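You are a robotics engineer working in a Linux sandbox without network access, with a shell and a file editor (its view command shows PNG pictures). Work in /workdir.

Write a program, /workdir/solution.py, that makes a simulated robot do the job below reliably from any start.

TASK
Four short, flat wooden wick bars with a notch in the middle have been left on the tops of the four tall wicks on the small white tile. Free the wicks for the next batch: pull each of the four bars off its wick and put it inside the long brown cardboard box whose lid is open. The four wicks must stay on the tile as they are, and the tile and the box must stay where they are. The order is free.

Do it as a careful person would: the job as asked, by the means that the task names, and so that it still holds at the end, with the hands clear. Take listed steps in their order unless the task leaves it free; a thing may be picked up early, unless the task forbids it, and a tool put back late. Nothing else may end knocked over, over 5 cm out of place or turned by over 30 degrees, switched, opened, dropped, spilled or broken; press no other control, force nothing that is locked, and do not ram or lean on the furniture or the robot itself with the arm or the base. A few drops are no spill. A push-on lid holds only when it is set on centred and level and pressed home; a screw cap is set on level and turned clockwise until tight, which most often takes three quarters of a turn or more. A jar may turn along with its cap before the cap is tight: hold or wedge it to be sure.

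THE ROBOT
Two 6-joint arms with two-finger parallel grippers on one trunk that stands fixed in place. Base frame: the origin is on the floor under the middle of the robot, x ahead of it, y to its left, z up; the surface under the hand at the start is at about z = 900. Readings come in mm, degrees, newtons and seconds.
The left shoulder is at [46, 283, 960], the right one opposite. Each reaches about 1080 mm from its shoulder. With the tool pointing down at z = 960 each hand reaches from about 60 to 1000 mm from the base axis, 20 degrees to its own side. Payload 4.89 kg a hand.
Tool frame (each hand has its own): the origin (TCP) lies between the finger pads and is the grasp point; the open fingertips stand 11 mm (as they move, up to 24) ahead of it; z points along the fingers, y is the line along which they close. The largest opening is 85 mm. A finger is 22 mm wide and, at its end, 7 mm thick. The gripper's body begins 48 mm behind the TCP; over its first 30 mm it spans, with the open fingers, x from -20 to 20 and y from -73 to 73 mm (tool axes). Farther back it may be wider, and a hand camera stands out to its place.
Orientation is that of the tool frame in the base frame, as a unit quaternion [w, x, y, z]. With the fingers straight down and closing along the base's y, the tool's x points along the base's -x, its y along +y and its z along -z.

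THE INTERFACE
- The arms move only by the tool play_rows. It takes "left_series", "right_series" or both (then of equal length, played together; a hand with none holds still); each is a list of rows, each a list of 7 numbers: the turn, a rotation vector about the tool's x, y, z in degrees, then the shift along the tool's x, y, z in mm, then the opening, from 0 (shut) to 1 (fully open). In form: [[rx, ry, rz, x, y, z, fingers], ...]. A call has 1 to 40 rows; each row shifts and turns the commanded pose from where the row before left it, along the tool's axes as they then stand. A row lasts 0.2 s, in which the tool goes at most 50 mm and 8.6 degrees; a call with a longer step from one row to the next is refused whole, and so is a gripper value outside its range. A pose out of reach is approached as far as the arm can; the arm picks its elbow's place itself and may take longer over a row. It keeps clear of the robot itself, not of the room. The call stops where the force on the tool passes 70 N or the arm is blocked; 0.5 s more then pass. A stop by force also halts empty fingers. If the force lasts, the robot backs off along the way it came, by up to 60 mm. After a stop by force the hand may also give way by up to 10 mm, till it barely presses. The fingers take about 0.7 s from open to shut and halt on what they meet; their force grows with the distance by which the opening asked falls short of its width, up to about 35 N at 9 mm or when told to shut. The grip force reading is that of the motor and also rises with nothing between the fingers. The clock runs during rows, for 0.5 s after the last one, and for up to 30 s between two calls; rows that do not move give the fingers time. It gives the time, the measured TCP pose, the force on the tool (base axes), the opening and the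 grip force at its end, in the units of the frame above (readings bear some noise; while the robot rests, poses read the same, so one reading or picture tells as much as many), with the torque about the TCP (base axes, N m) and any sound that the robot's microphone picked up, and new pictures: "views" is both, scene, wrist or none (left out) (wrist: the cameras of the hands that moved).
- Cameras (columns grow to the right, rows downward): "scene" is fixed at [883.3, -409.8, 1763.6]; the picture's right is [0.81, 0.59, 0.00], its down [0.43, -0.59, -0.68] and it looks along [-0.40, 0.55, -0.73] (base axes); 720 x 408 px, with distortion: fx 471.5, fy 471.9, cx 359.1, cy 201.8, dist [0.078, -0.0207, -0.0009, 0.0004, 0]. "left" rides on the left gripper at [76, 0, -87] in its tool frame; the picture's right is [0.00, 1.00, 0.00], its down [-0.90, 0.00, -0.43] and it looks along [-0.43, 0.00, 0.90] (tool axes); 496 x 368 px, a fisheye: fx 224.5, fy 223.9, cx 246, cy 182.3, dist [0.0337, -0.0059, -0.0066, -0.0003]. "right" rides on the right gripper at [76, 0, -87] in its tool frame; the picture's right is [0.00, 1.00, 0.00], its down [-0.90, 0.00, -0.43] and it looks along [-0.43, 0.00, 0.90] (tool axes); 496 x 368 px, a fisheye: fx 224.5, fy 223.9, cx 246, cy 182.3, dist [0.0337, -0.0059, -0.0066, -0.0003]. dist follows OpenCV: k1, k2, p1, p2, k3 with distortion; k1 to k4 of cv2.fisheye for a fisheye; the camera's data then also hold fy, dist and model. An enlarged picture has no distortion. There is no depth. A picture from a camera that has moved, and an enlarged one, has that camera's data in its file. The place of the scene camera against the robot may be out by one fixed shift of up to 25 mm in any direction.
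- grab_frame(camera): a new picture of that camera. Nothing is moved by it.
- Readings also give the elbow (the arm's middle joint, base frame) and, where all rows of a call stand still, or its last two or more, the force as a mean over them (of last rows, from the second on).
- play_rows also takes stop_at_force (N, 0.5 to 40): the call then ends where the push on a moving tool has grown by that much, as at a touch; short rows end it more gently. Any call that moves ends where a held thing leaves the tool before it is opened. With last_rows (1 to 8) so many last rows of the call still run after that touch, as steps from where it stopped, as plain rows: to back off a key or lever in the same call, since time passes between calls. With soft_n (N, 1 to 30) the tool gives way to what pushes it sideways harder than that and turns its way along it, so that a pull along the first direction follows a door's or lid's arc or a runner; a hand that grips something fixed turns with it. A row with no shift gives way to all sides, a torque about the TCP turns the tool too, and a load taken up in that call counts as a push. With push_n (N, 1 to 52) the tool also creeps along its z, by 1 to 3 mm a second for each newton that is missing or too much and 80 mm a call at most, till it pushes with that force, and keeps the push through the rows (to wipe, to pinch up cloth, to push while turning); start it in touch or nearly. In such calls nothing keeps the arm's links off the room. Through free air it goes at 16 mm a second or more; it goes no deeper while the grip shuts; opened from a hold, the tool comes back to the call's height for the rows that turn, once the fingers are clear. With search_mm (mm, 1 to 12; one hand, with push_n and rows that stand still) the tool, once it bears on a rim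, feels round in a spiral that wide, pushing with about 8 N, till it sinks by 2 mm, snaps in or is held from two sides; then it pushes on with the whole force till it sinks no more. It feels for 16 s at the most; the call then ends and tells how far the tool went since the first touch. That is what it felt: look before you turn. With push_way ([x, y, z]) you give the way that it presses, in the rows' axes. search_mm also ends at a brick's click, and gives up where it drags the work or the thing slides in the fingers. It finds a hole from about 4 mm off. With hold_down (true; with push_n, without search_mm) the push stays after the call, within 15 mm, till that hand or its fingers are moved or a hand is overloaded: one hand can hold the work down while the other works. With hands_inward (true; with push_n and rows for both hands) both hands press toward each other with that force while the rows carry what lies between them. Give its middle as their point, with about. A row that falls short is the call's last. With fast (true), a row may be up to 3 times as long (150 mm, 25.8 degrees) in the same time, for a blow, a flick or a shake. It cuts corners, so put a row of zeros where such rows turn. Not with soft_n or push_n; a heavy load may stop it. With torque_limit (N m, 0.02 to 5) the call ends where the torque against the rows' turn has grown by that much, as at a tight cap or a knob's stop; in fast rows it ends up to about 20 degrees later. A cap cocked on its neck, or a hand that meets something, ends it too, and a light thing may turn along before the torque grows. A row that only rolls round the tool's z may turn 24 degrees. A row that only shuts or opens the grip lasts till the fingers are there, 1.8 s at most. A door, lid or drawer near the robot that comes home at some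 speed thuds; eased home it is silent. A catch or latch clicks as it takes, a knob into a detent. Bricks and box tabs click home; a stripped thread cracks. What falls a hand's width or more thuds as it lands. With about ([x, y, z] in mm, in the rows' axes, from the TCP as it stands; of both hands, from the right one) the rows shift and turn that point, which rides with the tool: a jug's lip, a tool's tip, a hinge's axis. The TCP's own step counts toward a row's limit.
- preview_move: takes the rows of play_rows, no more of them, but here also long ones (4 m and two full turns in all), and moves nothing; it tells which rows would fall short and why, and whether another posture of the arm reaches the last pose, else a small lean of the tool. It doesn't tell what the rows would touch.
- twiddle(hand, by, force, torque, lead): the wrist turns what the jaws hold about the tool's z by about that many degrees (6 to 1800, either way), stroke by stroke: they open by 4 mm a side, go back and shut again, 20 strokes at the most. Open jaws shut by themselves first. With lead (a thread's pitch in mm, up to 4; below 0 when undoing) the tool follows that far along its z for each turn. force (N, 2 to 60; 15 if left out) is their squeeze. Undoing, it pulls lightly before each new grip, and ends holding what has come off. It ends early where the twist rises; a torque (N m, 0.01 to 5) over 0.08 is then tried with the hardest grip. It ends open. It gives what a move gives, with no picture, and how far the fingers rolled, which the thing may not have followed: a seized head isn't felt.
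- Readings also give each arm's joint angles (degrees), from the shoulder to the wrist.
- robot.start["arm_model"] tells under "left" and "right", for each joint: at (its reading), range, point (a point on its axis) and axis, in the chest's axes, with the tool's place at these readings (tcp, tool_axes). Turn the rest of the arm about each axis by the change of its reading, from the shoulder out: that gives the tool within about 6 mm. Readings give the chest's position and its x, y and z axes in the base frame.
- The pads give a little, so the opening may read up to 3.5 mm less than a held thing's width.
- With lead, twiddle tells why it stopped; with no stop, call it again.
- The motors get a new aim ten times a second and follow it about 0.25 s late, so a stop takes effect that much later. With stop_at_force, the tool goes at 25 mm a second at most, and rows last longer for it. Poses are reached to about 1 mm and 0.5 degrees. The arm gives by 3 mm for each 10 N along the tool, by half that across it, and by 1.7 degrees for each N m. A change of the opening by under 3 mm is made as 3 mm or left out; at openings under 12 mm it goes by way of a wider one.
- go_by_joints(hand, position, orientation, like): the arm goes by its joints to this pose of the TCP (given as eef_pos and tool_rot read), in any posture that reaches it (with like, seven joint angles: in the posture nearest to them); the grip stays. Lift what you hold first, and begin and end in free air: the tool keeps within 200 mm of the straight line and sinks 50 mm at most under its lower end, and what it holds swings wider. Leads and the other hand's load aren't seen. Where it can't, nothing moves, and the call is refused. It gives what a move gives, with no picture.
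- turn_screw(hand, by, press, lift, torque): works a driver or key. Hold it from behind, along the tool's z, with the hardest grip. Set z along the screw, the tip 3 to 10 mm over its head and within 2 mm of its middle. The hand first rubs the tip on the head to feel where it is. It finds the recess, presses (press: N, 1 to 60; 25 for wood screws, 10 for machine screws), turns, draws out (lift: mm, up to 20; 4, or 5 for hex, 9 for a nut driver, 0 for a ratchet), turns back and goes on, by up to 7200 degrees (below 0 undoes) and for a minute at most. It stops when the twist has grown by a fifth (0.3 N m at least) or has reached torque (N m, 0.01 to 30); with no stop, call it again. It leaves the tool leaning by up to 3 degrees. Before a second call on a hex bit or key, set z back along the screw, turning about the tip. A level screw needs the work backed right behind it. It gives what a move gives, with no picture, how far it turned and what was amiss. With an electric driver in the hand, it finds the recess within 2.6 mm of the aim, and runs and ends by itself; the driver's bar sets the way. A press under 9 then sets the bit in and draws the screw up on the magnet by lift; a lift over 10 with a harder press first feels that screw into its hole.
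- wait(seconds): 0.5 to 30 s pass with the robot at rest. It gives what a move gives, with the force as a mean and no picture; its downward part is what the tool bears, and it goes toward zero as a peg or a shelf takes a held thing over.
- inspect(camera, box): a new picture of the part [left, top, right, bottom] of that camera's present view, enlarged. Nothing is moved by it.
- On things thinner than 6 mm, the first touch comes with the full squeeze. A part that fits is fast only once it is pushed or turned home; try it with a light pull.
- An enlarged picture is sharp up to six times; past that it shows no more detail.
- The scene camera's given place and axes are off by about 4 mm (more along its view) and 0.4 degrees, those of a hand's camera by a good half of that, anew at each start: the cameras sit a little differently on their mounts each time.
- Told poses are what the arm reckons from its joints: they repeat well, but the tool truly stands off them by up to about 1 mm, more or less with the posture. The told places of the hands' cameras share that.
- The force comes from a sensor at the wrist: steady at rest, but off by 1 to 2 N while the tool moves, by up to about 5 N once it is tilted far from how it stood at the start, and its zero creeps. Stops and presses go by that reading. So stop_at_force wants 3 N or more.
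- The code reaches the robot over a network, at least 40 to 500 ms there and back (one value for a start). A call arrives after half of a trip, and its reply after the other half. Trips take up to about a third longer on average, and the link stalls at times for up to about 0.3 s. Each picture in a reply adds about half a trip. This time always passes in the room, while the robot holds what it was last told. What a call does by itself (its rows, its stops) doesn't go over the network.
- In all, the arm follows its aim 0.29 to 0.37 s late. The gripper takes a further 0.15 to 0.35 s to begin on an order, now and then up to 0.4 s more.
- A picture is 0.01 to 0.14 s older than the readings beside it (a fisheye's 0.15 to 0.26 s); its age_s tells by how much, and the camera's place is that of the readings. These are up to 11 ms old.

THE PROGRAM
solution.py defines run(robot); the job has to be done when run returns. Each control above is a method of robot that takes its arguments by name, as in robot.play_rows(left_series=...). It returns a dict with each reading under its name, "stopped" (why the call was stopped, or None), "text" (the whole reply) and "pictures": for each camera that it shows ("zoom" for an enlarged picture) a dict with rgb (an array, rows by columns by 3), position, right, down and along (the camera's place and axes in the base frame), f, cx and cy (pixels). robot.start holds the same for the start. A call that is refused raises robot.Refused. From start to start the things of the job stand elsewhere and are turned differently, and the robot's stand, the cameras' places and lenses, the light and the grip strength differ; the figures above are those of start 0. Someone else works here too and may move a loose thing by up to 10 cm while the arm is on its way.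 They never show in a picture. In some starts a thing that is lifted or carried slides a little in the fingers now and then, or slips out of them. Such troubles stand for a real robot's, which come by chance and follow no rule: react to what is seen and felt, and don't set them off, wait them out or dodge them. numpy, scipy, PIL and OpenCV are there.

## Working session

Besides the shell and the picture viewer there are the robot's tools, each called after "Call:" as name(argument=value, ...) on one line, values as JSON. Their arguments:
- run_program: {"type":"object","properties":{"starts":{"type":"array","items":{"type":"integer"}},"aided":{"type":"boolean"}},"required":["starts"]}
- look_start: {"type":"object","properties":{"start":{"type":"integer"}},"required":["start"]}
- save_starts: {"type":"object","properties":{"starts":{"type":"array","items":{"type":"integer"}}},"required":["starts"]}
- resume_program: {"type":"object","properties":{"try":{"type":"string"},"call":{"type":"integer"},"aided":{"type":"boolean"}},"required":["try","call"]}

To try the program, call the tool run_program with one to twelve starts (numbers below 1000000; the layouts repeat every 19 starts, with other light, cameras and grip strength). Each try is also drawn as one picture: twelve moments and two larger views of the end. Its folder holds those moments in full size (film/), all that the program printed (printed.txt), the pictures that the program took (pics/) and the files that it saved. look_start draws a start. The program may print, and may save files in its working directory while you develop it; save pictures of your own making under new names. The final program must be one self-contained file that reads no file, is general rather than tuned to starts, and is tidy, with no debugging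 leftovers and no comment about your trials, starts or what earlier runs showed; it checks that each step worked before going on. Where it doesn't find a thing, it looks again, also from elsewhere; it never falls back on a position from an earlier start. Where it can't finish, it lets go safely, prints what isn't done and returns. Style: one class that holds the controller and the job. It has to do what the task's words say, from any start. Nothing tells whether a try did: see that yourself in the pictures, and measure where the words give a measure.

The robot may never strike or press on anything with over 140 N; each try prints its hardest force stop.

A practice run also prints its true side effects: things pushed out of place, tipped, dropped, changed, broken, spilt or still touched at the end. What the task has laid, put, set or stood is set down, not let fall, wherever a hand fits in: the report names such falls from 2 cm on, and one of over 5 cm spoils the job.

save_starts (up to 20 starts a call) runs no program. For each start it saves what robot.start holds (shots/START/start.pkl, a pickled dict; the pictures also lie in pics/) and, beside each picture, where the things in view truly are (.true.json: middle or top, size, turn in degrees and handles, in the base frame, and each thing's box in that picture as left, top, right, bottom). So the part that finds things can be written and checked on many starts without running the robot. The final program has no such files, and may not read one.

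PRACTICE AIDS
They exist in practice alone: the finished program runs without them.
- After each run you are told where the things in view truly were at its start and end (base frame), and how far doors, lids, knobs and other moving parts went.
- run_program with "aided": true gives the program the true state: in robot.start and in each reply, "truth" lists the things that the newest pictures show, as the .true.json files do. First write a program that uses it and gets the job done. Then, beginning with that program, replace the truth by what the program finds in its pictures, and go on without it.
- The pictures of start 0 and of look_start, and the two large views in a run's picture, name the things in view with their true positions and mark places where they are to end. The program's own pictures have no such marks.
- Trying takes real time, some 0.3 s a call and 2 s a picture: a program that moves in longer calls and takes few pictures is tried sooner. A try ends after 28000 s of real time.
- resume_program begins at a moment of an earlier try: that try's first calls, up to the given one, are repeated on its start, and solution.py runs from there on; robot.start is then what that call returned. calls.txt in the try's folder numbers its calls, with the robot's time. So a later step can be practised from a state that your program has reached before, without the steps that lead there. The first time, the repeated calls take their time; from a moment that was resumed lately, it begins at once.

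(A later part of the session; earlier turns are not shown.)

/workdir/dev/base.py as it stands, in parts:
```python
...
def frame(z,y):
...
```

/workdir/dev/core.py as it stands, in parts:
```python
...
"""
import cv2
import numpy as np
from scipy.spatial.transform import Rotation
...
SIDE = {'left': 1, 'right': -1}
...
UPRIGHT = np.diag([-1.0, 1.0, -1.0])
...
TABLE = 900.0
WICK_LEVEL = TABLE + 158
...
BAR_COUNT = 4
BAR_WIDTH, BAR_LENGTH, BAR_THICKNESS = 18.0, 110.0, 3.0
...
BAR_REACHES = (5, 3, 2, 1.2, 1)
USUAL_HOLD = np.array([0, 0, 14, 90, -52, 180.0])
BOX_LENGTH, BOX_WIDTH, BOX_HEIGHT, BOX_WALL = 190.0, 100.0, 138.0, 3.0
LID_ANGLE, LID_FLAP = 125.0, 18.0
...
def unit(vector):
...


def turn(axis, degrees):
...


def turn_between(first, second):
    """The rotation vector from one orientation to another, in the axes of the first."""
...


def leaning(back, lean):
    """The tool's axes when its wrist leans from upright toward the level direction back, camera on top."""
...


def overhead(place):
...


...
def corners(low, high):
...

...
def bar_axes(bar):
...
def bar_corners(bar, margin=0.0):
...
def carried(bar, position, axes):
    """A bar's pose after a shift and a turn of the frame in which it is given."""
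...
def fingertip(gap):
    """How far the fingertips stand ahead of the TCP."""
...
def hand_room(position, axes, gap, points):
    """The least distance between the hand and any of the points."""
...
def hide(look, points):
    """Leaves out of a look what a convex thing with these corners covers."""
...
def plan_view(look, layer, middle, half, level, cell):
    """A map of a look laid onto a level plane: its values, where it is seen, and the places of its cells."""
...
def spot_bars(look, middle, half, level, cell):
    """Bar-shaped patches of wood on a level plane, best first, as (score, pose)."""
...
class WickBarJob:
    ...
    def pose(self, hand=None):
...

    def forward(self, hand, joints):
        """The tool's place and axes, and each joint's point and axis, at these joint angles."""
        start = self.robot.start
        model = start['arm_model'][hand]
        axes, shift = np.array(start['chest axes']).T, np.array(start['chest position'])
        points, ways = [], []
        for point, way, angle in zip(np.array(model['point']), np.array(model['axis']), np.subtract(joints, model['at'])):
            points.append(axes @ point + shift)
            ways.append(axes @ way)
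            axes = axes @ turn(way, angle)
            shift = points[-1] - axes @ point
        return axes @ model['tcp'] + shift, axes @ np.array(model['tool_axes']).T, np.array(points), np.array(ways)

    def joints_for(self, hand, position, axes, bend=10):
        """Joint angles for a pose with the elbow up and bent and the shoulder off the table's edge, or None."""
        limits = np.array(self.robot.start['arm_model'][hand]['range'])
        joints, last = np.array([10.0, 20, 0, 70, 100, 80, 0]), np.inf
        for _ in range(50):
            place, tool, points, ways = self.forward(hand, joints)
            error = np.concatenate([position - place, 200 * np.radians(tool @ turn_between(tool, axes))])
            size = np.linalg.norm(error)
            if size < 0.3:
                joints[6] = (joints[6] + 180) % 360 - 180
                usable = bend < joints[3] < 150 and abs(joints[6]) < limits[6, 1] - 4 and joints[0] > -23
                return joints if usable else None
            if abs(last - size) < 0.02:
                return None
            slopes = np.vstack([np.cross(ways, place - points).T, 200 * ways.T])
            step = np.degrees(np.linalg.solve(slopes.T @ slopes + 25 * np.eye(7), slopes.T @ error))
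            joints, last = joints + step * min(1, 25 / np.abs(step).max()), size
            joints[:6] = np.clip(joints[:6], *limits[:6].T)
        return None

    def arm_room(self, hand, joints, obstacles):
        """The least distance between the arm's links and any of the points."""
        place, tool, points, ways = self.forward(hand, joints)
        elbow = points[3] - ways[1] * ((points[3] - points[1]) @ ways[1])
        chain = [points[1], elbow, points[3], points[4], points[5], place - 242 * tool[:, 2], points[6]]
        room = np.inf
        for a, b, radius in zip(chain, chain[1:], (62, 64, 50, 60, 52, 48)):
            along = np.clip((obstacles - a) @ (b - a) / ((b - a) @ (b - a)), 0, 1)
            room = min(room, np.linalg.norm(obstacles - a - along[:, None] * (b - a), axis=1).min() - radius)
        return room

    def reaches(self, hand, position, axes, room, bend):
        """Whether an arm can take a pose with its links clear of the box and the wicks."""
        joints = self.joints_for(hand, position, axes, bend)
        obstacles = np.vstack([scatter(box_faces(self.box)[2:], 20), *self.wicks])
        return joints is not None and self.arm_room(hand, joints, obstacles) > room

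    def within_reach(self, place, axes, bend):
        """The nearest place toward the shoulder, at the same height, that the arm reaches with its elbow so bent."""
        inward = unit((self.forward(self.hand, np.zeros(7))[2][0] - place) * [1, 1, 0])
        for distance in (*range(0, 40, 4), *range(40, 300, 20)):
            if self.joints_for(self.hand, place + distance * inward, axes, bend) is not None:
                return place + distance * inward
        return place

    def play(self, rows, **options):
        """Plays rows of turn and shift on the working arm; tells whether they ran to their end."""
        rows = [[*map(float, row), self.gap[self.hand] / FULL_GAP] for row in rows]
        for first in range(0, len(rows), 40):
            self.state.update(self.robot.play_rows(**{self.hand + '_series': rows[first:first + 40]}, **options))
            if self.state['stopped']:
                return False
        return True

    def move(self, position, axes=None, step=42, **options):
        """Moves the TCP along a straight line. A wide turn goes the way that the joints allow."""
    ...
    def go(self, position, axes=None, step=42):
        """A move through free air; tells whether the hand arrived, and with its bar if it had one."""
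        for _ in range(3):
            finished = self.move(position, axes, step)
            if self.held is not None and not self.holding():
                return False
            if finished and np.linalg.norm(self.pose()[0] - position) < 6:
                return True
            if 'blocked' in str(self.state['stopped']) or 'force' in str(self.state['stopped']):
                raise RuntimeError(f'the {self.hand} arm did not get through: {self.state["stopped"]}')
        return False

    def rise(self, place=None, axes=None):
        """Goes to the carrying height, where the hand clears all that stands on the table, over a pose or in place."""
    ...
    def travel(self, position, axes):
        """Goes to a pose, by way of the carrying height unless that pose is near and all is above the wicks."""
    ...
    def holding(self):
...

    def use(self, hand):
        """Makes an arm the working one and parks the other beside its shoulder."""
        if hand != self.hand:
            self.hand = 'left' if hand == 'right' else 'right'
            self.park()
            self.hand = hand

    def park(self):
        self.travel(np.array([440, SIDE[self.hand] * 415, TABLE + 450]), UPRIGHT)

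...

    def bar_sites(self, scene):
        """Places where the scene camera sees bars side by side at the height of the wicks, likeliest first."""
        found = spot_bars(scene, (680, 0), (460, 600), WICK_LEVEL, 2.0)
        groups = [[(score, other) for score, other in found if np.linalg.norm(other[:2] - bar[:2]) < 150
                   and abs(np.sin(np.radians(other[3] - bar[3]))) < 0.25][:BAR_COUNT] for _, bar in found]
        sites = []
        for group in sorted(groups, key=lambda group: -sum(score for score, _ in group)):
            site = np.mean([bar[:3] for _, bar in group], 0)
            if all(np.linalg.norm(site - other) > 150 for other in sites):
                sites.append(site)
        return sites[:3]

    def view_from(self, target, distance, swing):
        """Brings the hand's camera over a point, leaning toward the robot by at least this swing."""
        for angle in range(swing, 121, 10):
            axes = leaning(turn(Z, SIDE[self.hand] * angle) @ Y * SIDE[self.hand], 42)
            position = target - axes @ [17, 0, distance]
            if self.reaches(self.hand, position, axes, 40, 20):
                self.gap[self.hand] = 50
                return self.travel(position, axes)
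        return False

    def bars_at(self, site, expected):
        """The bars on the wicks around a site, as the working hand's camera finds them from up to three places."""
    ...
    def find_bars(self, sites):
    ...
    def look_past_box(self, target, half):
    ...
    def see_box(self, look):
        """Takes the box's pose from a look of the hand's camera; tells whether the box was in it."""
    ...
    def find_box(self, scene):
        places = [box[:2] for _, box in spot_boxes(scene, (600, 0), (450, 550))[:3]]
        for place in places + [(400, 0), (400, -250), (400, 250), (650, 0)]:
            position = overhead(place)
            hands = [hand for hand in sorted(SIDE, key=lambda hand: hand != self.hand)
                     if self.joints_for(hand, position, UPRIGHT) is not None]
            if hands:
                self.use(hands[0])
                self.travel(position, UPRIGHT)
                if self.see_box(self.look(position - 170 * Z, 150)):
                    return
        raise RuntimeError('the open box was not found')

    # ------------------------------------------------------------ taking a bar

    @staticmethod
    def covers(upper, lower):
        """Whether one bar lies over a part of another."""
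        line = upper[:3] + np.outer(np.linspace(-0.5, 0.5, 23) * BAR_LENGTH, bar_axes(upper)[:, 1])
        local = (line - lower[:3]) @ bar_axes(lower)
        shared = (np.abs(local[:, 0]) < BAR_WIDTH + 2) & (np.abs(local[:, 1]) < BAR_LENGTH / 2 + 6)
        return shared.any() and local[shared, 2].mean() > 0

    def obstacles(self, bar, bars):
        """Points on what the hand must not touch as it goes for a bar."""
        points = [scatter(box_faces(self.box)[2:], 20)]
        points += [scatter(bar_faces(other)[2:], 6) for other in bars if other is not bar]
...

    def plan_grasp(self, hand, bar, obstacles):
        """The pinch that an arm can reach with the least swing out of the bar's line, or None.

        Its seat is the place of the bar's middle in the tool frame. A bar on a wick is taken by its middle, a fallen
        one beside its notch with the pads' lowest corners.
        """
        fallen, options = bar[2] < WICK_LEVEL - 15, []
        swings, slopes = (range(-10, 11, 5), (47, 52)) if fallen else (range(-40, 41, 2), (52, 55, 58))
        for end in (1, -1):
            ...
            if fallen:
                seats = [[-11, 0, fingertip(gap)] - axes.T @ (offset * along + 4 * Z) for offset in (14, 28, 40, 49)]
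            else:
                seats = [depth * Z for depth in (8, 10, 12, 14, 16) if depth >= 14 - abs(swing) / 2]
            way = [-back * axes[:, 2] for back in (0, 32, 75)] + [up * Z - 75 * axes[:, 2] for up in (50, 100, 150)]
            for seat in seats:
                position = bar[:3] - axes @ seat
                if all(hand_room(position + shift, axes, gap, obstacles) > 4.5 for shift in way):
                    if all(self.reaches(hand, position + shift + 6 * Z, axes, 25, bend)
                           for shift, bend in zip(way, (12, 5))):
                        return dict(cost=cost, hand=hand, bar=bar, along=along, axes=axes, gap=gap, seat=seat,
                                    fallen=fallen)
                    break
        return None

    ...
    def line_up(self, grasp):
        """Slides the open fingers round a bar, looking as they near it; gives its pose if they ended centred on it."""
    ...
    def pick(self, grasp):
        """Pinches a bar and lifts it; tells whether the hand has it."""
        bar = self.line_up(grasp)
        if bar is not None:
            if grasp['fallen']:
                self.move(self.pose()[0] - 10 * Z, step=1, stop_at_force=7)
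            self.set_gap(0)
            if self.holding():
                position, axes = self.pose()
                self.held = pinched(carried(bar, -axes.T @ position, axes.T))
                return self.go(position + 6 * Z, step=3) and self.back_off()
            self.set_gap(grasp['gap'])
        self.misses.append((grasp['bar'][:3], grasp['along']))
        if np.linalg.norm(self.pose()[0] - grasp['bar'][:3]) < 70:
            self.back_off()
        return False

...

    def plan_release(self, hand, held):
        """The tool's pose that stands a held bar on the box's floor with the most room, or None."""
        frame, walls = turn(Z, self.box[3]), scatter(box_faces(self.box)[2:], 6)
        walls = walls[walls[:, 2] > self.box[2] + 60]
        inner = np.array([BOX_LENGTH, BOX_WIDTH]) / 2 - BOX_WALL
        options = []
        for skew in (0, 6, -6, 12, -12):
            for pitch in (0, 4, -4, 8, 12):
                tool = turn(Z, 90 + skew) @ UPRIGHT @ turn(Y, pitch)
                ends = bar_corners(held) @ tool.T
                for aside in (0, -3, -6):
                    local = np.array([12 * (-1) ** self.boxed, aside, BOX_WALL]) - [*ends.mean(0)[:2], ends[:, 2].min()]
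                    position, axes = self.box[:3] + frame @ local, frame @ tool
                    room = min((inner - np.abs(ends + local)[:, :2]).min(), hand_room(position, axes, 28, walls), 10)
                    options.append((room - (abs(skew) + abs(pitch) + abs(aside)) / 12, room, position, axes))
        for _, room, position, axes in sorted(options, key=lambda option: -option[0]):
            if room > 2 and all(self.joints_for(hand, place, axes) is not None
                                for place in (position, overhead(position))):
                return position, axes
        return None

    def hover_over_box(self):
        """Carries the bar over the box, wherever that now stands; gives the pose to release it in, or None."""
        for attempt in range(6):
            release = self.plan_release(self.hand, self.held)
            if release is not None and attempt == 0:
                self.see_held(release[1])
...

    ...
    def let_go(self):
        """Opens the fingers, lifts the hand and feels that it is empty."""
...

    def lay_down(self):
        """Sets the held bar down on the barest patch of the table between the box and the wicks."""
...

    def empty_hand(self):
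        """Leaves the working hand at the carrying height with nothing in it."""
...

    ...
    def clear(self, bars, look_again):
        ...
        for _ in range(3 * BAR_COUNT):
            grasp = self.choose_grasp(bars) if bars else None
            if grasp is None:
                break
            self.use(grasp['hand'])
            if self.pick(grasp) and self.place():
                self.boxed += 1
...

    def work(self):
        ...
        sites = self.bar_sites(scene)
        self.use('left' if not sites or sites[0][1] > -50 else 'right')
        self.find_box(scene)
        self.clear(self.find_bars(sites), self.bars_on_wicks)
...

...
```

```bash
cd /workdir && sed -n 604,668p dev/core.py; cat dev/tail.py dev/drop.py; ls runs/017*
```

```text
        return False

    def bars_at(self, site, expected):
        """The bars on the wicks around a site, as the working hand's camera finds them from up to three places."""
        bars = []
        for distance, swing in ((125, 20), (190, 50), (150, 80)):
            if not self.view_from(site, distance, swing) or not self.calibrate():
                continue
            look = self.look(site, 140)
            for score, guess in spot_bars(look, site[:2], (190, 220), WICK_LEVEL + 1, 1.0):
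                bar, share = fit_bar(look, guess - [0, 0, 1, 0, 0, 0], (8, 8, 1, 8, 6, 2))
                if score > 0.4 and share > 0.7 and all(np.linalg.norm(bar[:3] - b[:3]) > 20 for b in bars):
                    bars.append(bar)
            if len(bars) >= expected:
                break
            if bars:
                site = np.mean(bars, 0)[:3]
        if any(all(np.linalg.norm(bar[:3] - top) > 15 for top in self.wicks) for bar in bars):
            self.wicks = [bar[:3] for bar in bars]
        return bars

    def find_bars(self, sites):
        sweep = [np.array([x, y, WICK_LEVEL]) for x in (850, 600) for y in (100, -200, 400)]
        for site in sites + sweep:
            if not self.view_from(site, 125, 20):
                self.use('left' if site[1] > -50 else 'right')
            bars = self.bars_at(site, BAR_COUNT)
            if bars:
                return bars
        raise RuntimeError('no wick bars were found')

    def bars_on_wicks(self):
        return self.bars_at(np.mean(self.wicks, 0), BAR_COUNT - self.boxed)

    def fallen_bars(self):
        """Bars that lie outside the box, sought from above: where one was lost or last seen, then all round."""
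        way = np.linspace(np.mean(self.wicks, 0), self.box[:3], 3)
        bars = []
        for place in self.leads[:-4:-1] + [place + aside * Y for aside in (0, 200, -200) for place in way]:
            if len(bars) >= BAR_COUNT - self.boxed:
                break
            self.travel(self.within_reach(overhead(place), UPRIGHT, 25), UPRIGHT)
            wide = self.look_past_box(np.array([*place[:2], TABLE]), 150)
            for score, guess in spot_bars(wide, place[:2], (260, 260), TABLE + 10, 1.5)[:4]:
                if score > 0.35 and all(np.linalg.norm(guess[:2] - other[:2]) > 15 for other in bars):
                    bar, share = fit_fallen(self.look_past_box(guess[:3], 60), guess)
                    if (share > 0.7 and TABLE - 10 < bar[2] < WICK_LEVEL - 15 and not in_box(self.box, bar[:3])
                            and all(np.linalg.norm(bar[:3] - other[:3]) > 15 for other in bars)):
                        bars.append(bar)
        self.leads += [bar[:3] for bar in bars]
        return bars

    def look_past_box(self, target, half):
        look = self.look(target, half)
        for face in box_faces(self.box):
            hide(look, face)
        return look

    def see_box(self, look):
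        """Takes the box's pose from a look of the hand's camera; tells whether the box was in it."""
        box, share = fit_box(look, self.box) if self.box is not None else (None, 0)
        if share < 0.7:
            fits = [fit_box(look, guess) for _, guess in spot_boxes(look, look['tcp'][:2], (180, 180))]
            box, share = max(fits + [(box, share)], key=lambda fit: fit[1])
        if share > 0.55:


np.set_printoptions(precision=1, suppress=True, linewidth=200)
def say(*a):
    with open('verbose.txt', 'a') as f: print(*a, file=f)
_fit_held = fit_held
def fit_held(look, guess):
    r = _fit_held(look, guess); say('  held', round(r[1], 2), r[0], 'was', guess); return r
class Dev(WickBarJob):
    def play(s, rows, **o):
        ok = super().play(rows, **o)
        if not ok and not (o and 'changed by as much' in s.state['stopped']): print('  STOP', s.state['clock'], s.pose()[0], s.state[s.hand + '_finger_gap'], s.state['stopped'][:150])
        elif not ok: say('  touch', s.state['clock'], s.pose()[0], s.state[s.hand + '_force'])
        snd = [v for k, v in s.state.items() if 'sound' in k and v]
        if snd: print('  SOUND', s.state['clock'], snd); [s.state.pop(k) for k in list(s.state) if 'sound' in k]
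        return ok
    def find_box(s, scene):
        super().find_box(scene); say('box', s.box, s.state['clock'])
    def bars_at(s, site, expected):
        b = super().bars_at(site, expected); say('bars', len(b), s.hand, s.camera_error.get(s.hand), s.state['clock'], [np.round(x[[0, 1, 2, 4]]).astype(int).tolist() for x in b]); return b
    def fallen_bars(s):
        b = super().fallen_bars(); print('fallen', s.state['clock'], b); return b
    def line_up(s, g):
        ok = super().line_up(g)
        say(' grasp', s.hand, g['bar'][:2].round(), 'cost', g['cost'], g['seat'], ok, 'q4', s.state[s.hand + '_joint angles'][3], 't', s.state['clock'])
        return ok
    def pick(s, g):
        ok = super().pick(g); (say if ok else print)('pick', g['bar'][:2].round(), g['cost'], ok, s.state[s.hand + '_finger_gap']); return ok
    def place(s):
        ok = super().place(); (say if ok else print)('place', ok, s.state['clock']); return ok
    def see_box(s, look):
        ok = super().see_box(look); say('  seebox', ok, s.box); return ok
    def let_go(s):
        say('  release at', s.pose()[0], s.state['clock'])
        return super().let_go()
def run(robot):
    Dev(robot).run()
class Drop(Dev):
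    picks = 0; due = False
    def pick(s, g):
        ok = super().pick(g)
        if not hasattr(s, 'rng'): s.rng = np.random.default_rng(int(abs(sum(s.robot.start['left_eef_pos'])) * 10) + int(s.robot.start['pictures']['scene']['rgb'].sum()) % 1000)
        s.picks += ok; s.due = ok and s.picks in (2, 4)
        return ok
    def play(s, rows, **o):
        if s.due and sum(np.linalg.norm(r[3:6]) for r in rows) > 200:
            s.due = False; n = max(1, int((len(rows) - 2) * s.rng.uniform(0.1, 0.9)))
            super().play(rows[:n]); print('DROP at', s.pose()[0], 'call clock', s.state['clock'])
            s.gap[s.hand] = 30; super().play([[0] * 6] * 4); s.gap[s.hand] = 0; super().play([[0] * 6] * 4)
            return False
        return super().play(rows, **o)
def run(robot):
    Drop(robot).run()
runs/017_start0:
calls.txt
film
film.png
pics
printed.txt
solution.py
verbose.txt

runs/017_start1:
calls.txt
film
film.png
pics
printed.txt
solution.py
verbose.txt

runs/017_start28:
calls.txt
film
film.png
pics
printed.txt
solution.py
verbose.txt

runs/017_start30:
calls.txt
film
film.png
pics
printed.txt
solution.py
verbose.txt
```

```bash
cd /workdir && for s in 0 1; do echo "=== $s"; cut -c1-220 runs/017_start$s/printed.txt | head -40; echo ---; grep -v seebox runs/017_start$s/verbose.txt | cut -c1-200 | tail -45; done
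```

```text
=== 0
DROP at [ 775.5  180.5 1204.3] call clock 90.7
place False 94.8
DROP at [ 674.9  180.7 1205.3] call clock 192.7
place False 196.9
fallen 250.6 [array([671.9, 184.9, 901.9, 211.9,   1. ,   0.1]), array([778. , 170.4, 901.9, 353.6,   0.5,   2.1])]
pick [672. 185.] 0.0 False 27.8
fallen 285.8 [array([778. , 170.9, 901.6, 353.3,   0.1,   1.8]), array([671.8, 185. , 903.5, 211.9,   1.9,   0.5])]
pick [778. 171.] 0.0 False 27.8
fallen 306.4 [array([671.8, 184.7, 902.5, 212.1,  -0.4,   0.2]), array([778. , 170.5, 901.9, 353.5,   0.3,   2. ])]
pick [672. 185.] 30.0 False 28.1
fallen 348.4 [array([778. , 171. , 901.2, 353.3,   0.2,   1.7]), array([671.7, 185.2, 903.5, 211.9,   1.9,   0.6])]
pick [778. 171.] 30.0 False 28.1
fallen 443.4 [array([778. , 170.3, 902. , 353.4,   0.2,   2.3])]
pick [778. 170.] 60.0 False 28.1
fallen 463.9 [array([778.1, 170.7, 901.3, 353.3,   0.2,   1.6])]
Not done: 1 fallen bar(s) could not be picked up.
3 of 4 bars were set in the box.
---
box [304.5  22.  899.2 272.1 125.2] 10.9
bars 4 left [-0.2  2.5  0.3] 19.4 [[816, 117, 1058, 5], [872, 24, 1057, 5], [811, 11, 1057, 3], [865, 119, 1058, 4]]
 grasp left [811.  11.] cost 0.0 [ 0.  0. 14.] [ 809.7   11.1 1057.3    0.3    4.3   -1.5] q4 58.1 t 29.2
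pick [811.  11.] 0.0 True 18.1
  held 1.0 [   0.1   -0.    14.7   90.   -52.6 -180.2] was [   0.1    0.    14.4   90.   -52.8 -180. ]
  touch 59.9 [303.7  13.1 965.1] [0.3, -0.6, 1.0]
  release at [303.7  13.1 965.1] 59.9
place True 67.3
 grasp left [816. 117.] cost 0.0 [ 0.  0. 14.] [ 815.2  116.8 1057.3    0.1    3.8   -0.7] q4 60.7 t 79.5
pick [816. 117.] 0.0 True 18.1
bars 2 left [-0.2  2.5  0.3] 113.2 [[872, 24, 1056, 5], [865, 118, 1058, 4]]
 grasp left [872.  24.] cost 0.0 [ 0.  0. 14.] [ 870.8   24.6 1057.6  359.8    5.2    5.8] q4 37.6 t 129.5
pick [872.  24.] 0.0 True 18.1
  held 1.0 [   0.5   -0.    13.7   89.5  -51.9 -179.9] was [   0.4    0.    13.3   90.   -52.2 -180. ]
  touch 160.5 [301.3  35.5 964. ] [0.4, 0.3, 1.0]
  release at [301.3  35.5 964. ] 160.5
place True 168.1
 grasp left [865. 118.] cost 0.0 [ 0.  0. 14.] [ 865.   118.8 1057.3    0.     3.7    1.9] q4 45.1 t 180.4
pick [865. 118.] 0.0 True 18.1
bars 0 left [-0.2  2.5  0.3] 215.5 []
bars 0 left [-0.2  2.5  0.3] 242.9 []
  touch 274.6 [655.5 208.1 932.7] [2.6, 1.5, 0.8]
 grasp left [672. 185.] cost 0.0 [-4.4  0.  36.6] None q4 120.4 t 274.6
  touch 300.3 [ 787.3  248.8 1012.8] [0.7, 1.2, 0.1]
 grasp left [778. 171.] cost 0.0 [-4.4 -0.  36.6] None q4 65.8 t 300.3
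 grasp left [672. 185.] cost 30.0 [-4.4  0.  36.7] [669.8 185.4 902.7 212.2  -1.4   0.2] q4 120.0 t 330.9
  touch 333.5 [657.6 206.8 928.9] [1.9, 1.8, 1.6]
 grasp right [672. 185.] cost 10.0 [-4.4 -2.4 36. ] [670.5 184.9 905.2 212.1   1.1   0.3] q4 59.4 t 376.4
pick [672. 185.] 10.0 True 18.5
  held 0.16 [   1.9   -0.1   31.6   90.   -46.9 -180. ] was [   1.6    0.    30.1   90.   -46.  -180. ]
  touch 412.0 [301.4  13.3 969.3] [-0.3, 0.8, 1.9]
  release at [301.4  13.3 969.3] 412.0
place True 419.7
  touch 437.4 [ 786.4  247.8 1009. ] [0.1, 1.5, 1.6]
 grasp left [778. 171.] cost 30.0 [-4.4  0.  36.7] None q4 66.4 t 437.4
  touch 457.9 [ 788.1  247.1 1010.3] [1.0, 1.6, 0.2]
 grasp left [778. 170.] cost 60.0 [-4.4 -0.  36.6] None q4 65.9 t 457.9
=== 1
DROP at [ 511.4   11.7 1204.7] call clock 112.1
place False 116.5
DROP at [ 514.9   14.1 1205.9] call clock 225.8
place False 230.0
fallen 291.5 [array([ 570.2, -151.5,  902.4,   41.1,    1. ,    0.2]), array([538.4, -43.4, 916.5, 305.8,  -1.7,   1.4])]
pick [ 570. -152.] 0.0 False 27.2
fallen 383.9 [array([ 565. , -148. ,  909.7,   41.2,    1.5,    0.3])]
pick [ 565. -148.] 30.0 False 27.2
fallen 404.7 [array([ 564.7, -148.6,  907.9,   41.2,    0.1,   -0.3])]
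pick [ 565. -149.] 60.0 False 27.2
fallen 426.0 [array([ 564.6, -148.5,  906.6,   41.1,   -0.6,   -0.2])]
Not done: 1 fallen bar(s) could not be picked up.
3 of 4 bars were set in the box.
---
box [334.7 -65.2 899.1 204.9 122. ] 11.8
bars 4 left [ 0.2  1.8 -2.1] 21.0 [[810, -39, 1058, 4], [815, 67, 1057, 3], [871, -26, 1057, 5], [865, 69, 1057, 4]]
 grasp left [810. -39.] cost 0.0 [ 0.  0. 14.] [ 809.9  -39.1 1057.7    0.1    4.4   -1.7] q4 53.3 t 31.6
pick [810. -39.] 0.0 True 17.9
  held 1.0 [  -0.1    0.1   14.1   90.4  -52.7 -180.2] was [  -0.5    0.    14.9   90.   -52.6 -180. ]
  touch 65.0 [322.7 -67.7 965.4] [0.2, -1.0, 1.1]
  release at [322.7 -67.7 965.4] 65.0
place True 72.5
 grasp left [815.  67.] cost 0.0 [ 0.  0. 14.] [ 815.6   66.6 1057.3    0.     3.8   -1.7] q4 59.2 t 97.5
pick [815.  67.] 0.0 True 17.9
bars 2 left [ 0.2  1.8 -2.1] 139.7 [[871, -26, 1057, 5], [865, 69, 1057, 4]]
 grasp left [871. -26.] cost 0.0 [ 0.  0. 14.] [ 871.2  -25.7 1057.7   -0.2    5.3    5.3] q4 32.1 t 156.6
pick [871. -26.] 0.0 True 17.9
  held 0.94 [   0.2    0.1   14.3   89.9  -52.1 -179.9] was [  -0.2    0.    14.9   90.   -52.  -180. ]
  touch 190.0 [344.8 -57.3 965. ] [0.2, -0.7, 0.5]
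  release at [344.8 -57.3 965. ] 190.0
place True 197.3
 grasp left [865.  69.] cost 0.0 [ 0.  0. 14.] [ 865.4   68.5 1058.2  359.8    4.7    2.8] q4 44.0 t 211.4
pick [865.  69.] 0.0 True 17.9
bars 0 left [ 0.2  1.8 -2.1] 253.5 []
bars 0 left [ 0.2  1.8 -2.1] 281.8 []
 grasp left [538. -43.] cost 0.0 [-4.5  0.  36.6] [537.2 -43.2 918.6 304.9  -3.4   2.3] q4 71.1 t 316.2
pick [538. -43.] 0.0 True 17.9
  held 0.95 [   1.9    0.1   31.9   90.2  -46.3 -179.9] was [   2.1    0.    31.5   90.   -45.5 -180. ]
  release at [322.3 -67.8 970.9] 353.8
place True 361.3
  touch 378.5 [ 623.7 -212.8 1011.2] [-0.8, -0.4, 1.2]
 grasp right [ 570. -152.] cost 0.0 [-4.4 -0.  36.6] None q4 73.4 t 378.5
  touch 399.2 [ 618.1 -208.3 1000.6] [-0.3, -0.1, 0.4]
 grasp right [ 565. -148.] cost 30.0 [-4.4 -0.  36.6] None q4 75.6 t 399.2
  touch 420.3 [ 615.8 -205.9  994.7] [-0.2, 0.4, 0.4]
 grasp right [ 565. -149.] cost 60.0 [-4.4 -0.  36.6] None q4 77.0 t 420.3
```

View /workdir/runs/017_start0/film.png

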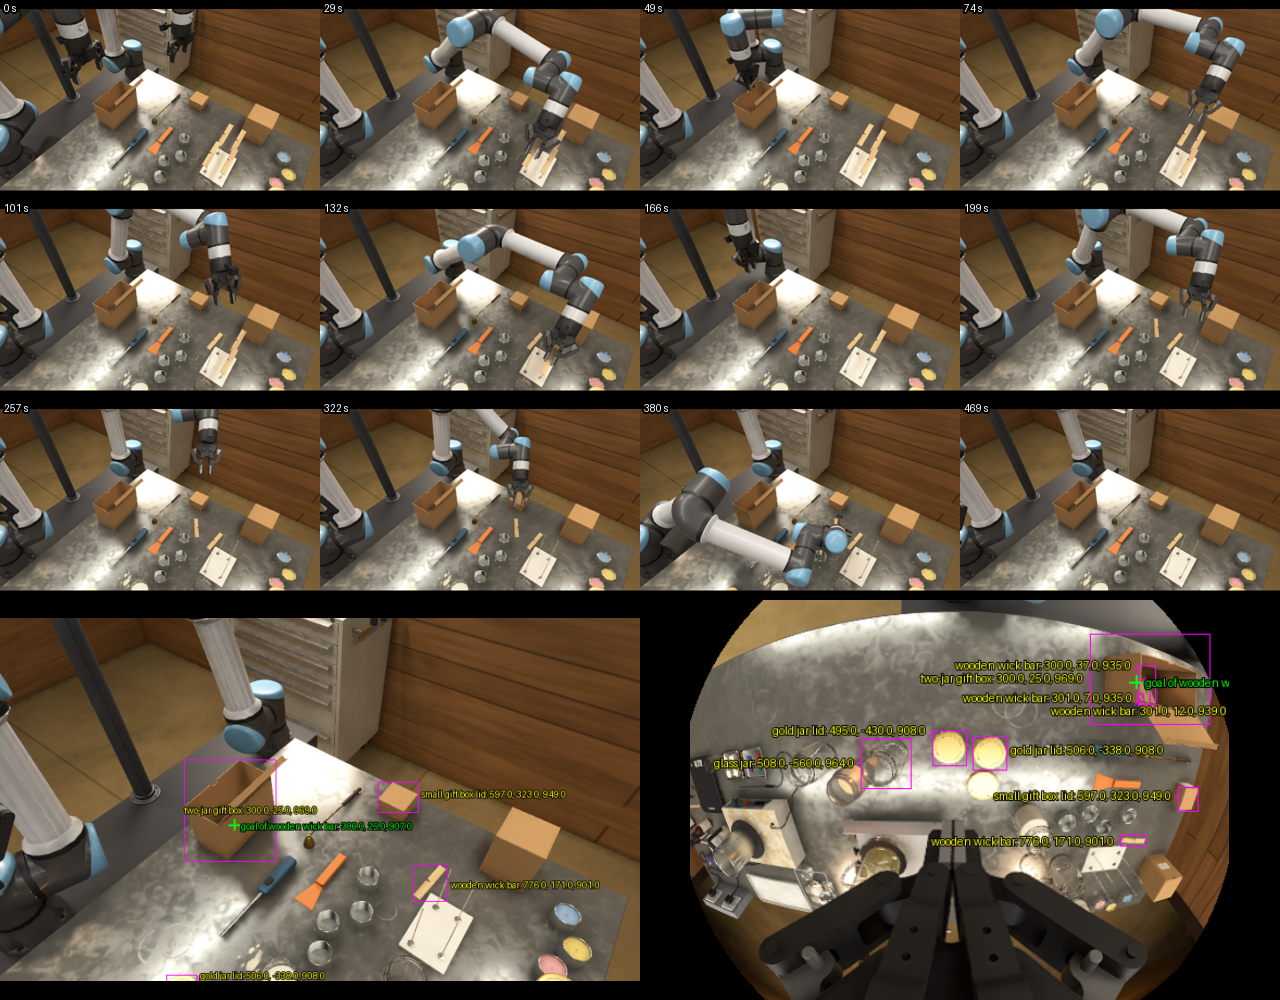

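```bash
cd /workdir && tail -42 runs/017_start1/calls.txt | cut -c1-200; grep -v seebox runs/017_start30/verbose.txt | cut -c1-160 | tail -14; cut -c1-200 runs/017_start30/printed.txt
```

```text
131 316.2 s play_rows
132 316.6 s inspect
133 320.3 s play_rows
134 322.4 s play_rows
135 324.3 s play_rows
136 326.2 s play_rows
137 328.3 s play_rows
138 330.9 s play_rows
139 335.2 s play_rows
140 335.6 s inspect
141 338.1 s play_rows
142 338.4 s inspect
143 340.2 s play_rows
144 341.9 s play_rows
145 348.0 s play_rows
146 353.8 s play_rows
147 355.7 s play_rows
148 359.4 s play_rows
149 361.3 s play_rows
150 361.6 s inspect
151 366.1 s play_rows
152 369.4 s play_rows
153 378.5 s play_rows
154 380.8 s play_rows
155 383.9 s play_rows
156 384.2 s inspect
157 385.2 s inspect
158 388.8 s play_rows
159 397.8 s play_rows
160 399.2 s play_rows
161 401.6 s play_rows
162 404.7 s play_rows
163 405.0 s inspect
164 406.1 s inspect
165 409.7 s play_rows
166 418.6 s play_rows
167 420.3 s play_rows
168 422.9 s play_rows
169 426.0 s play_rows
170 426.3 s inspect
171 427.4 s inspect
172 430.7 s play_rows
  release at [487.2 106.8 961.3] 184.9
place True 192.2
 grasp left [965. 268.] cost 11.5 [ 0.  0. 10.] [ 965.1  267.7 1057.3  359.9    4.2    3.1] q4 19.0 t 210.8
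pick [965. 268.] 11.5 True 18.1
bars 0 left [-1.6  0.8 -0.3] 246.7 []
bars 0 left [-1.6  0.8 -0.3] 271.7 []
 grasp right [551.  27.] cost 0.0 [ 5.1 -0.  46.9] [550.8  30.4 904.1 169.9   1.   -0.2] q4 119.8 t 304.8
pick [551.  27.] 0.0 True 18.1
  held 1.0 [   9.8   -0.4   43.3   89.1  -47.8 -180.1] was [  10.5    0.    42.8   90.   -48.7 -180. ]
  release at [476.7 133.6 983.1] 343.6
place True 350.9
 grasp right [898. 116.] cost 0.0 [-4.6  0.  36.4] None q4 37.3 t 367.8
 grasp right [901. 124.] cost 30.0 [-4.6  0.  36.3] None q4 33.4 t 419.4
 grasp right [900. 124.] cost 60.0 [-4.6  0.  36.3] None q4 33.4 t 469.4
DROP at [ 546.4   58.  1204.8] call clock 102.1
place False 106.2
DROP at [ 763.9  248.5 1205.3] call clock 222.7
place False 226.8
fallen 278.6 [array([550.9,  27.2, 900.3, 169.5,  -0.5,   0.9]), array([898.2, 115.9, 905.8, 180.1,  -4.5,  -1. ])]
  STOP 367.8 [ 866.4   21.5 1084.9] 28.0 stopped in row 36 (right hand): the arm was blocked (forearm on something outside); the commanded pose is now the measured one
pick [898. 116.] 0.0 False 28.0
fallen 406.1 [array([900.7, 124.5, 907.3, 180.7,  -5.6,   0.4])]
  STOP 419.4 [ 871.9   24.5 1093.4] 28.0 stopped in row 34 (right hand): the arm was blocked (forearm on something outside); the commanded pose is now the measured one
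pick [901. 124.] 30.0 False 28.0
fallen 456.7 [array([900.4, 124.2, 907.4, 180.7,  -5.6,   0.1])]
  STOP 469.4 [ 872.    24.5 1089.6] 28.0 stopped in row 33 (right hand): the arm was blocked (forearm on something outside); the commanded pose is now the measured one
pick [900. 124.] 60.0 False 28.0
fallen 505.9 [array([900.5, 124.1, 907.6, 180.7,  -5.5,   0.3])]
Not done: 1 fallen bar(s) could not be picked up.
3 of 4 bars were set in the box.
```

```bash
cd /workdir && cp dev/core.py dev/core_v3.py && cat dev/t5.py dev/t6.py | head -70
```

```text
import sys,pickle,time; sys.path.insert(0,'dev')
from core import *
from t4 import tbox,truth
np.set_printoptions(precision=1,suppress=True,linewidth=200)
class R: pass
def mk(k):
    r=R(); r.start=pickle.load(open(f'shots/{k}/start.pkl','rb')); j=WickBarJob(r); j.box=tbox(k); return j
if __name__=='__main__':
  j=mk(3); pts=scatter(box_faces(j.box)[2:],10)
  for q in ([2.1,58.9,0,28.9,91,33.5,94.2],[9.1,65.2,0,20.5,105.1,35.3,113.5],[3,67.2,0,17.3,106.1,35.7,116.1]): print('room',j.arm_room('right',q,pts))
  for k in range(19):
    j=mk(k); T=sorted([t for t in truth(k) if t['name']=='wooden wick bar'],key=lambda t:t['centre'][0])
    bars=[np.array([*t['centre'],0,t['tilt'],0.]) for t in T]; j.wicks=[b[:3] for b in bars]; j.hand='left'; out=[]
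    t0=time.time()
    while bars:
        g=j.choose_grasp(bars)
        if g is None: out.append('NONE'); break
        j.hand=g['hand']; bars=[b for b in bars if b is not g['bar']]
        q=j.joints_for(j.hand,g['bar'][:3]-g['axes'][:,2]*g['depth'],g['axes'])
        out.append(f"{j.hand[0]}{g['bar'][:2].astype(int)} c{g['cost']} d{g['depth']} h{hand_room(g['bar'][:3]-g['axes'][:,2]*g['depth'],g['axes'],g['gap'],j.obstacles(g['bar'],bars)):.0f} r{j.arm_room(j.hand,q,scatter(box_faces(j.box)[2:],10)):.0f}")
    t1=time.time(); rel=j.plan_release('left',None); t2=time.time()
    print(k,' | '.join(out),round(t1-t0,1),round(t2-t1,2))
import sys; sys.path.insert(0,'dev')
from t5 import *
for k in range(19):
    j=mk(k); T=sorted([t for t in truth(k) if t['name']=='wooden wick bar'],key=lambda t:t['centre'][0])
    bars=[np.array([*t['centre'],0,t['tilt'],0.]) for t in T]; j.wicks=[b[:3] for b in bars]; j.hand='left'; out=[]
    while bars:
        g=j.choose_grasp(bars)
        if g is None: out.append('NONE'); break
        j.hand=g['hand']; bars=[b for b in bars if b is not g['bar']]
        p=g['bar'][:3]-g['axes']@g['seat']
        qs=[j.joints_for(j.hand,p-s*g['axes'][:,2]+6*Z,g['axes'],0) for s in (0,35,75)]
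        out.append(f"{j.hand[0]}{g['bar'][:2].astype(int)} c{g['cost']} z{g['axes'][:2,2].round(1)} q4 "+','.join('X' if q is None else f'{q[3]:.0f}' for q in qs))
    print(k,' | '.join(out))
```

```bash
cd /workdir && cat > dev/edit1.py <<'EOF'
import re
s=open('dev/core.py').read()
def rep(a,b,n=1):
    global s
    assert s.count(a)==n,(s.count(a),a)
    s=s.replace(a,b)
def between(a,b,new):
    global s
    i=s.index(a); k=s.index(b,i); s=s[:i]+new+s[k:]
# one working arm
rep('def forward(self, hand, joints):','def forward(self, joints):')
rep("model = start['arm_model'][hand]","model = start['arm_model'][self.hand]")
rep("""        for point, way, angle in zip(np.array(model['point']), np.array(model['axis']), np.subtract(joints, model['at'])):
""","""        for point, way, angle in zip(model['point'], model['axis'], np.subtract(joints, model['at'])):
""")
rep('def joints_for(self, hand, position, axes, bend=10):','def joints_for(self, position, axes, bend=10):')
rep("['arm_model'][hand]['range']","['arm_model'][self.hand]['range']")
rep('self.forward(hand, joints)','self.forward(joints)',2)
rep('def arm_room(self, hand, joints, obstacles):','def arm_room(self, joints, obstacles):')
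rep('def reaches(self, hand, position, axes, room, bend):','def reaches(self, position, axes, room, bend):')
rep('Whether an arm can take','Whether the arm can take')
rep('self.arm_room(hand, joints','self.arm_room(joints')
s=s.replace('self.joints_for(hand, ','self.joints_for(').replace('self.joints_for(self.hand, ','self.joints_for(')
s=s.replace('self.forward(self.hand, ','self.forward(').replace('self.reaches(self.hand, ','self.reaches(').replace('self.reaches(hand, ','self.reaches(')
s=s.replace('self.plan_release(self.hand, self.held)','self.plan_release()')
rep('def plan_release(self, hand, held):','def plan_release(self):')
rep("stands a held bar on","stands the held bar on")
rep('ends = bar_corners(held) @ tool.T','ends = bar_corners(self.held) @ tool.T')
rep("USUAL_HOLD = np.array([0, 0, 14, 90, -52, 180.0])\n","")
rep("""            if self.state['stopped']:
                return False
""","""            why = str(self.state['stopped'])
            if 'blocked' in why or 'force' in why and not options:
                raise RuntimeError(f'the {self.hand} arm did not get through: {why}')
            if self.state['stopped']:
                return False
""")
rep("""            if 'blocked' in str(self.state['stopped']) or 'force' in str(self.state['stopped']):
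                raise RuntimeError(f'the {self.hand} arm did not get through: {self.state["stopped"]}')
""","")
between("    def use(self, hand):","    def park(self):",'''    def use_arm_for(self, site):
        """Works with the left arm unless the site lies well to the right; the other waits beside its shoulder."""
        hand, other = ('left', 'right') if site[1] > -130 else ('right', 'left')
        if hand != self.hand:
            self.hand = other
            self.park()
            self.hand = hand

''')
between("    def find_bars(self, sites):","    def bars_on_wicks",'''    def find_bars(self, sites):
        for site in sites:
            self.use_arm_for(site)
            bars = self.bars_at(site, BAR_COUNT)
            if bars:
                return bars
        raise RuntimeError('no wick bars were found')

''')
between("    def bar_sites(self, scene):","        found = spot_bars(scene",'''    @staticmethod
    def bar_sites(scene):
        """Where to look for the bars: where the scene shows some side by side at the wicks' height, then all over."""
''')
rep("        return sites[:3]\n","        return sites[:3] + [np.array([x, y, WICK_LEVEL]) for y in (100, 400, -200) for x in (850, 600)]\n")
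between("            position = overhead(place)\n            hands =","        raise RuntimeError('the open box",'''            self.travel(self.within_reach(overhead(place), UPRIGHT, 10), UPRIGHT)
            if self.see_box(self.look(overhead(place) - 170 * Z, 150)):
                return
''')
rep("        self.use('left' if not sites or sites[0][1] > -50 else 'right')\n","        self.use_arm_for(sites[0])\n")
rep("            self.use(grasp['hand'])\n","")
between("    def plan_grasp(self, hand, bar, obstacles):","    def line_up(",'''    def pinches(self, bar, fallen):
        """Ways to set the hand at a bar as (cost, direction along the bar, swing out of its line, tool's axes).

        Ways that have failed cost more. A fallen bar that is hemmed in can be taken from straight above.
        """
        swings, slopes = (range(-10, 11, 5), (47, 52, 0)) if fallen else (range(-40, 41, 2), (52, 55, 58))
        for along, swing, slope in product(np.outer((1, -1), bar_axes(bar)[:, 1]), swings, slopes):
            lean = min(slope - np.degrees(np.arcsin(along[2])), 60)
            axes = leaning(turn(Z, swing) @ unit(along * [1, 1, 0]), lean)
            misses = sum(np.linalg.norm(bar[:3] - place) < 25 and np.linalg.norm(turn_between(axes, tried)) < 40
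                         for place, tried in self.misses)
            across = slope > 0 and along[1] * SIDE[self.hand] < -0.5
            if misses < (2 if fallen else 3):
                yield abs(swing) + abs(slope - slopes[0]) / 2 + 25 * across + 30 * misses, along, swing, axes

    def plan_grasp(self, bar, obstacles):
        """The cheapest pinch that the arm reaches with its hand clear of the obstacles, or None.

        Its seat is the place of the bar's middle in the tool frame. A bar on a wick is taken by its middle, a fallen
        one beside its notch with the pads' lowest corners.
        """
        fallen = bar[2] < WICK_LEVEL - 15
        for cost, along, swing, axes in sorted(self.pinches(bar, fallen), key=lambda pinch: pinch[0]):
            angle = np.radians(abs(swing))
            gap = BAR_WIDTH / np.cos(angle) + 36 * np.tan(angle) + 9.5
            if fallen:
                seats = [[-11, 0, fingertip(gap)] - axes.T @ (offset * along + 4 * Z) for offset in (14, 28, 40, 49)]
            else:
                seats = [depth * Z for depth in (8, 10, 12, 14, 16) if depth >= 14 - abs(swing) / 2]
            way = [-back * axes[:, 2] for back in (0, 32, 75)] + [up * Z - 75 * axes[:, 2] for up in (50, 100, 150)]
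            for seat in seats:
                position = bar[:3] - axes @ seat
                if all(hand_room(position + shift, axes, gap, obstacles) > 4.5 for shift in way):
                    if all(self.reaches(position + shift + 6 * Z, axes, 25, bend) for shift, bend in zip(way, (12, 5))):
                        return dict(cost=cost, bar=bar, axes=axes, gap=gap, seat=seat, fallen=fallen)
                    break
        return None

    def choose_grasp(self, bars):
        """The easiest grasp of a bar that no other lies on; the near bars come first."""
        free = [bar for bar in bars if not any(self.covers(other, bar) for other in bars if other is not bar)] or bars
        grasps = [self.plan_grasp(bar, self.obstacles(bar, bars)) for bar in free]
        return min(filter(None, grasps), key=lambda grasp: grasp['cost'] + grasp['bar'][0] / 10, default=None)

''')
rep("self.misses.append((grasp['bar'][:3], grasp['along']))","self.misses.append((grasp['bar'][:3], grasp['axes']))")
rep("grasp = self.choose_grasp(bars) if bars else None","grasp = self.choose_grasp(bars)")
rep("import cv2\n","from itertools import product\n\nimport cv2\n")
between("    def lay_down(self):","    def empty_hand(self):",'''    def bare_spots(self):
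        """Places between the box and the wicks with bare table under a bar and the hand that leans to it, best first."""
        middle = (self.box[:2] + np.mean(self.wicks, 0)[:2]) / 2
        self.travel(self.within_reach(overhead(middle), UPRIGHT, 25), UPRIGHT)
        look = self.look_past_box(np.array([*middle, TABLE]), 150)
        hide(look, bar_corners(carried(self.held, look['tcp'], look['axes']), 4))
        light, free, places = plan_view(look, 'light', middle, (220, 340), TABLE, 4.0)
        colour = plan_view(look, 'warm', middle, (220, 340), TABLE, 4.0)[0]
        clutter = 4 * np.abs(cv2.Laplacian(light, cv2.CV_32F)) + np.abs(colour) + 60 * (1 - free)
        under_bar, under_hand = cv2.blur(clutter, (14, 34)), cv2.blur(clutter, (36, 36))
        clutter = 2 * under_bar + np.roll(under_hand, -20 * SIDE[self.hand], 0)
        spots = places[30:-30:5, 20:-20:5].reshape(-1, 3)[np.argsort(clutter[30:-30:5, 20:-20:5], None)]
        return [spot for spot in spots if all(np.linalg.norm(spot - place) > 50 for place, _ in self.misses)]

    def lay_down(self):
        """Lays a bar that cannot go into the box as it is held flat on the table, to be taken anew."""
        along = bar_axes(self.held)[:, 1]
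        axes = leaning(SIDE[self.hand] * Y, np.clip(np.degrees(np.arctan(along[2] / along[0])), 0, 60))
        spots = self.bare_spots()
        for _ in range(4):
            positions = (spot - axes @ self.held[:3] for spot in spots)
            position = next((p for p in positions if self.reaches(p + 15 * Z, axes, 40, 12)), None)
            if position is None or not self.holding() or not self.travel(overhead(position), axes):
                break
            self.move(position + 40 * Z, step=5, stop_at_force=5)
            self.move(position - 5 * Z, step=1.5, stop_at_force=6)
            if self.pose()[0][2] < position[2] + 22:
                break
            self.rise()
            spots = [spot for spot in spots if np.linalg.norm((spot - position)[:2]) > 80]
        self.let_go()

''')
open('dev/core.py','w').write(s)
EOF
python dev/edit1.py && awk 'length>120{print FILENAME": "FNR": "$0}' dev/core.py; grep -n "hand)" dev/core.py | head -20
```

```text
dev/core.py: 264:                                   / np.maximum(cv2.matchTemplate(free[window], part, cv2.TM_CCORR), 0.6 * part.sum() + 1)
dev/core.py: 284:     """A matrix that turns the stacked corners of the faces into points along their edges, and one for the edges' ways."""
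dev/core.py: 336:         slopes = np.column_stack([np.sum((project(look, marks @ np.vstack(faces_of(values + step))) - pixels) * normals, 1)
dev/core.py: 541:         return dict({key: axes.T @ camera[key] for key in CAMERA_AXES}, position=axes.T @ (camera['position'] - position))
dev/core.py: 877:         """Places between the box and the wicks with bare table under a bar and the hand that leans to it, best first."""
392:        self.mount = {hand: self.in_tool_frame(self.lens[hand], hand) for hand in SIDE}
539:    def in_tool_frame(self, camera, hand):
540:        position, axes = self.pose(hand)
557:            look = develop(self.robot.grab_frame(camera=self.hand)['pictures'][self.hand])
576:            self.mount[self.hand] = self.in_tool_frame(look, self.hand)
```

```bash
cd /workdir && cat runs/*/printed.txt runs/*/verbose.txt 2>/dev/null | grep -o "stopped in row.*" | sed -E 's/[0-9]+(\.[0-9]+)?/N/g' | cut -c1-220 | sort | uniq -c | sort -rn | head; grep -h -i -E "left the|slip|lost|no longer" runs/*/printed.txt | cut -c1-200 | head -5
```

```text
      4 stopped in row N (right hand): the force on the tool changed by as much as was asked; the commanded pose now lies on the row's line, as far along as the tool got 
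      4 stopped in row N (right hand): the arm was blocked (upper arm on something outside); the commanded pose is now the measured one
      3 stopped in row N (right hand): the arm was blocked (forearm on something outside); the commanded pose is now the measured one
      1 stopped in row N (right hand): the arm was blocked; the commanded pose is now the measured one
      1 stopped in row N (right hand): the arm was blocked (upper arm on something outside); the commanded pose is now the measured one 
      1 stopped in row N (left hand): the arm was blocked (forearm on something outside); the commanded pose is now the measured one 
```

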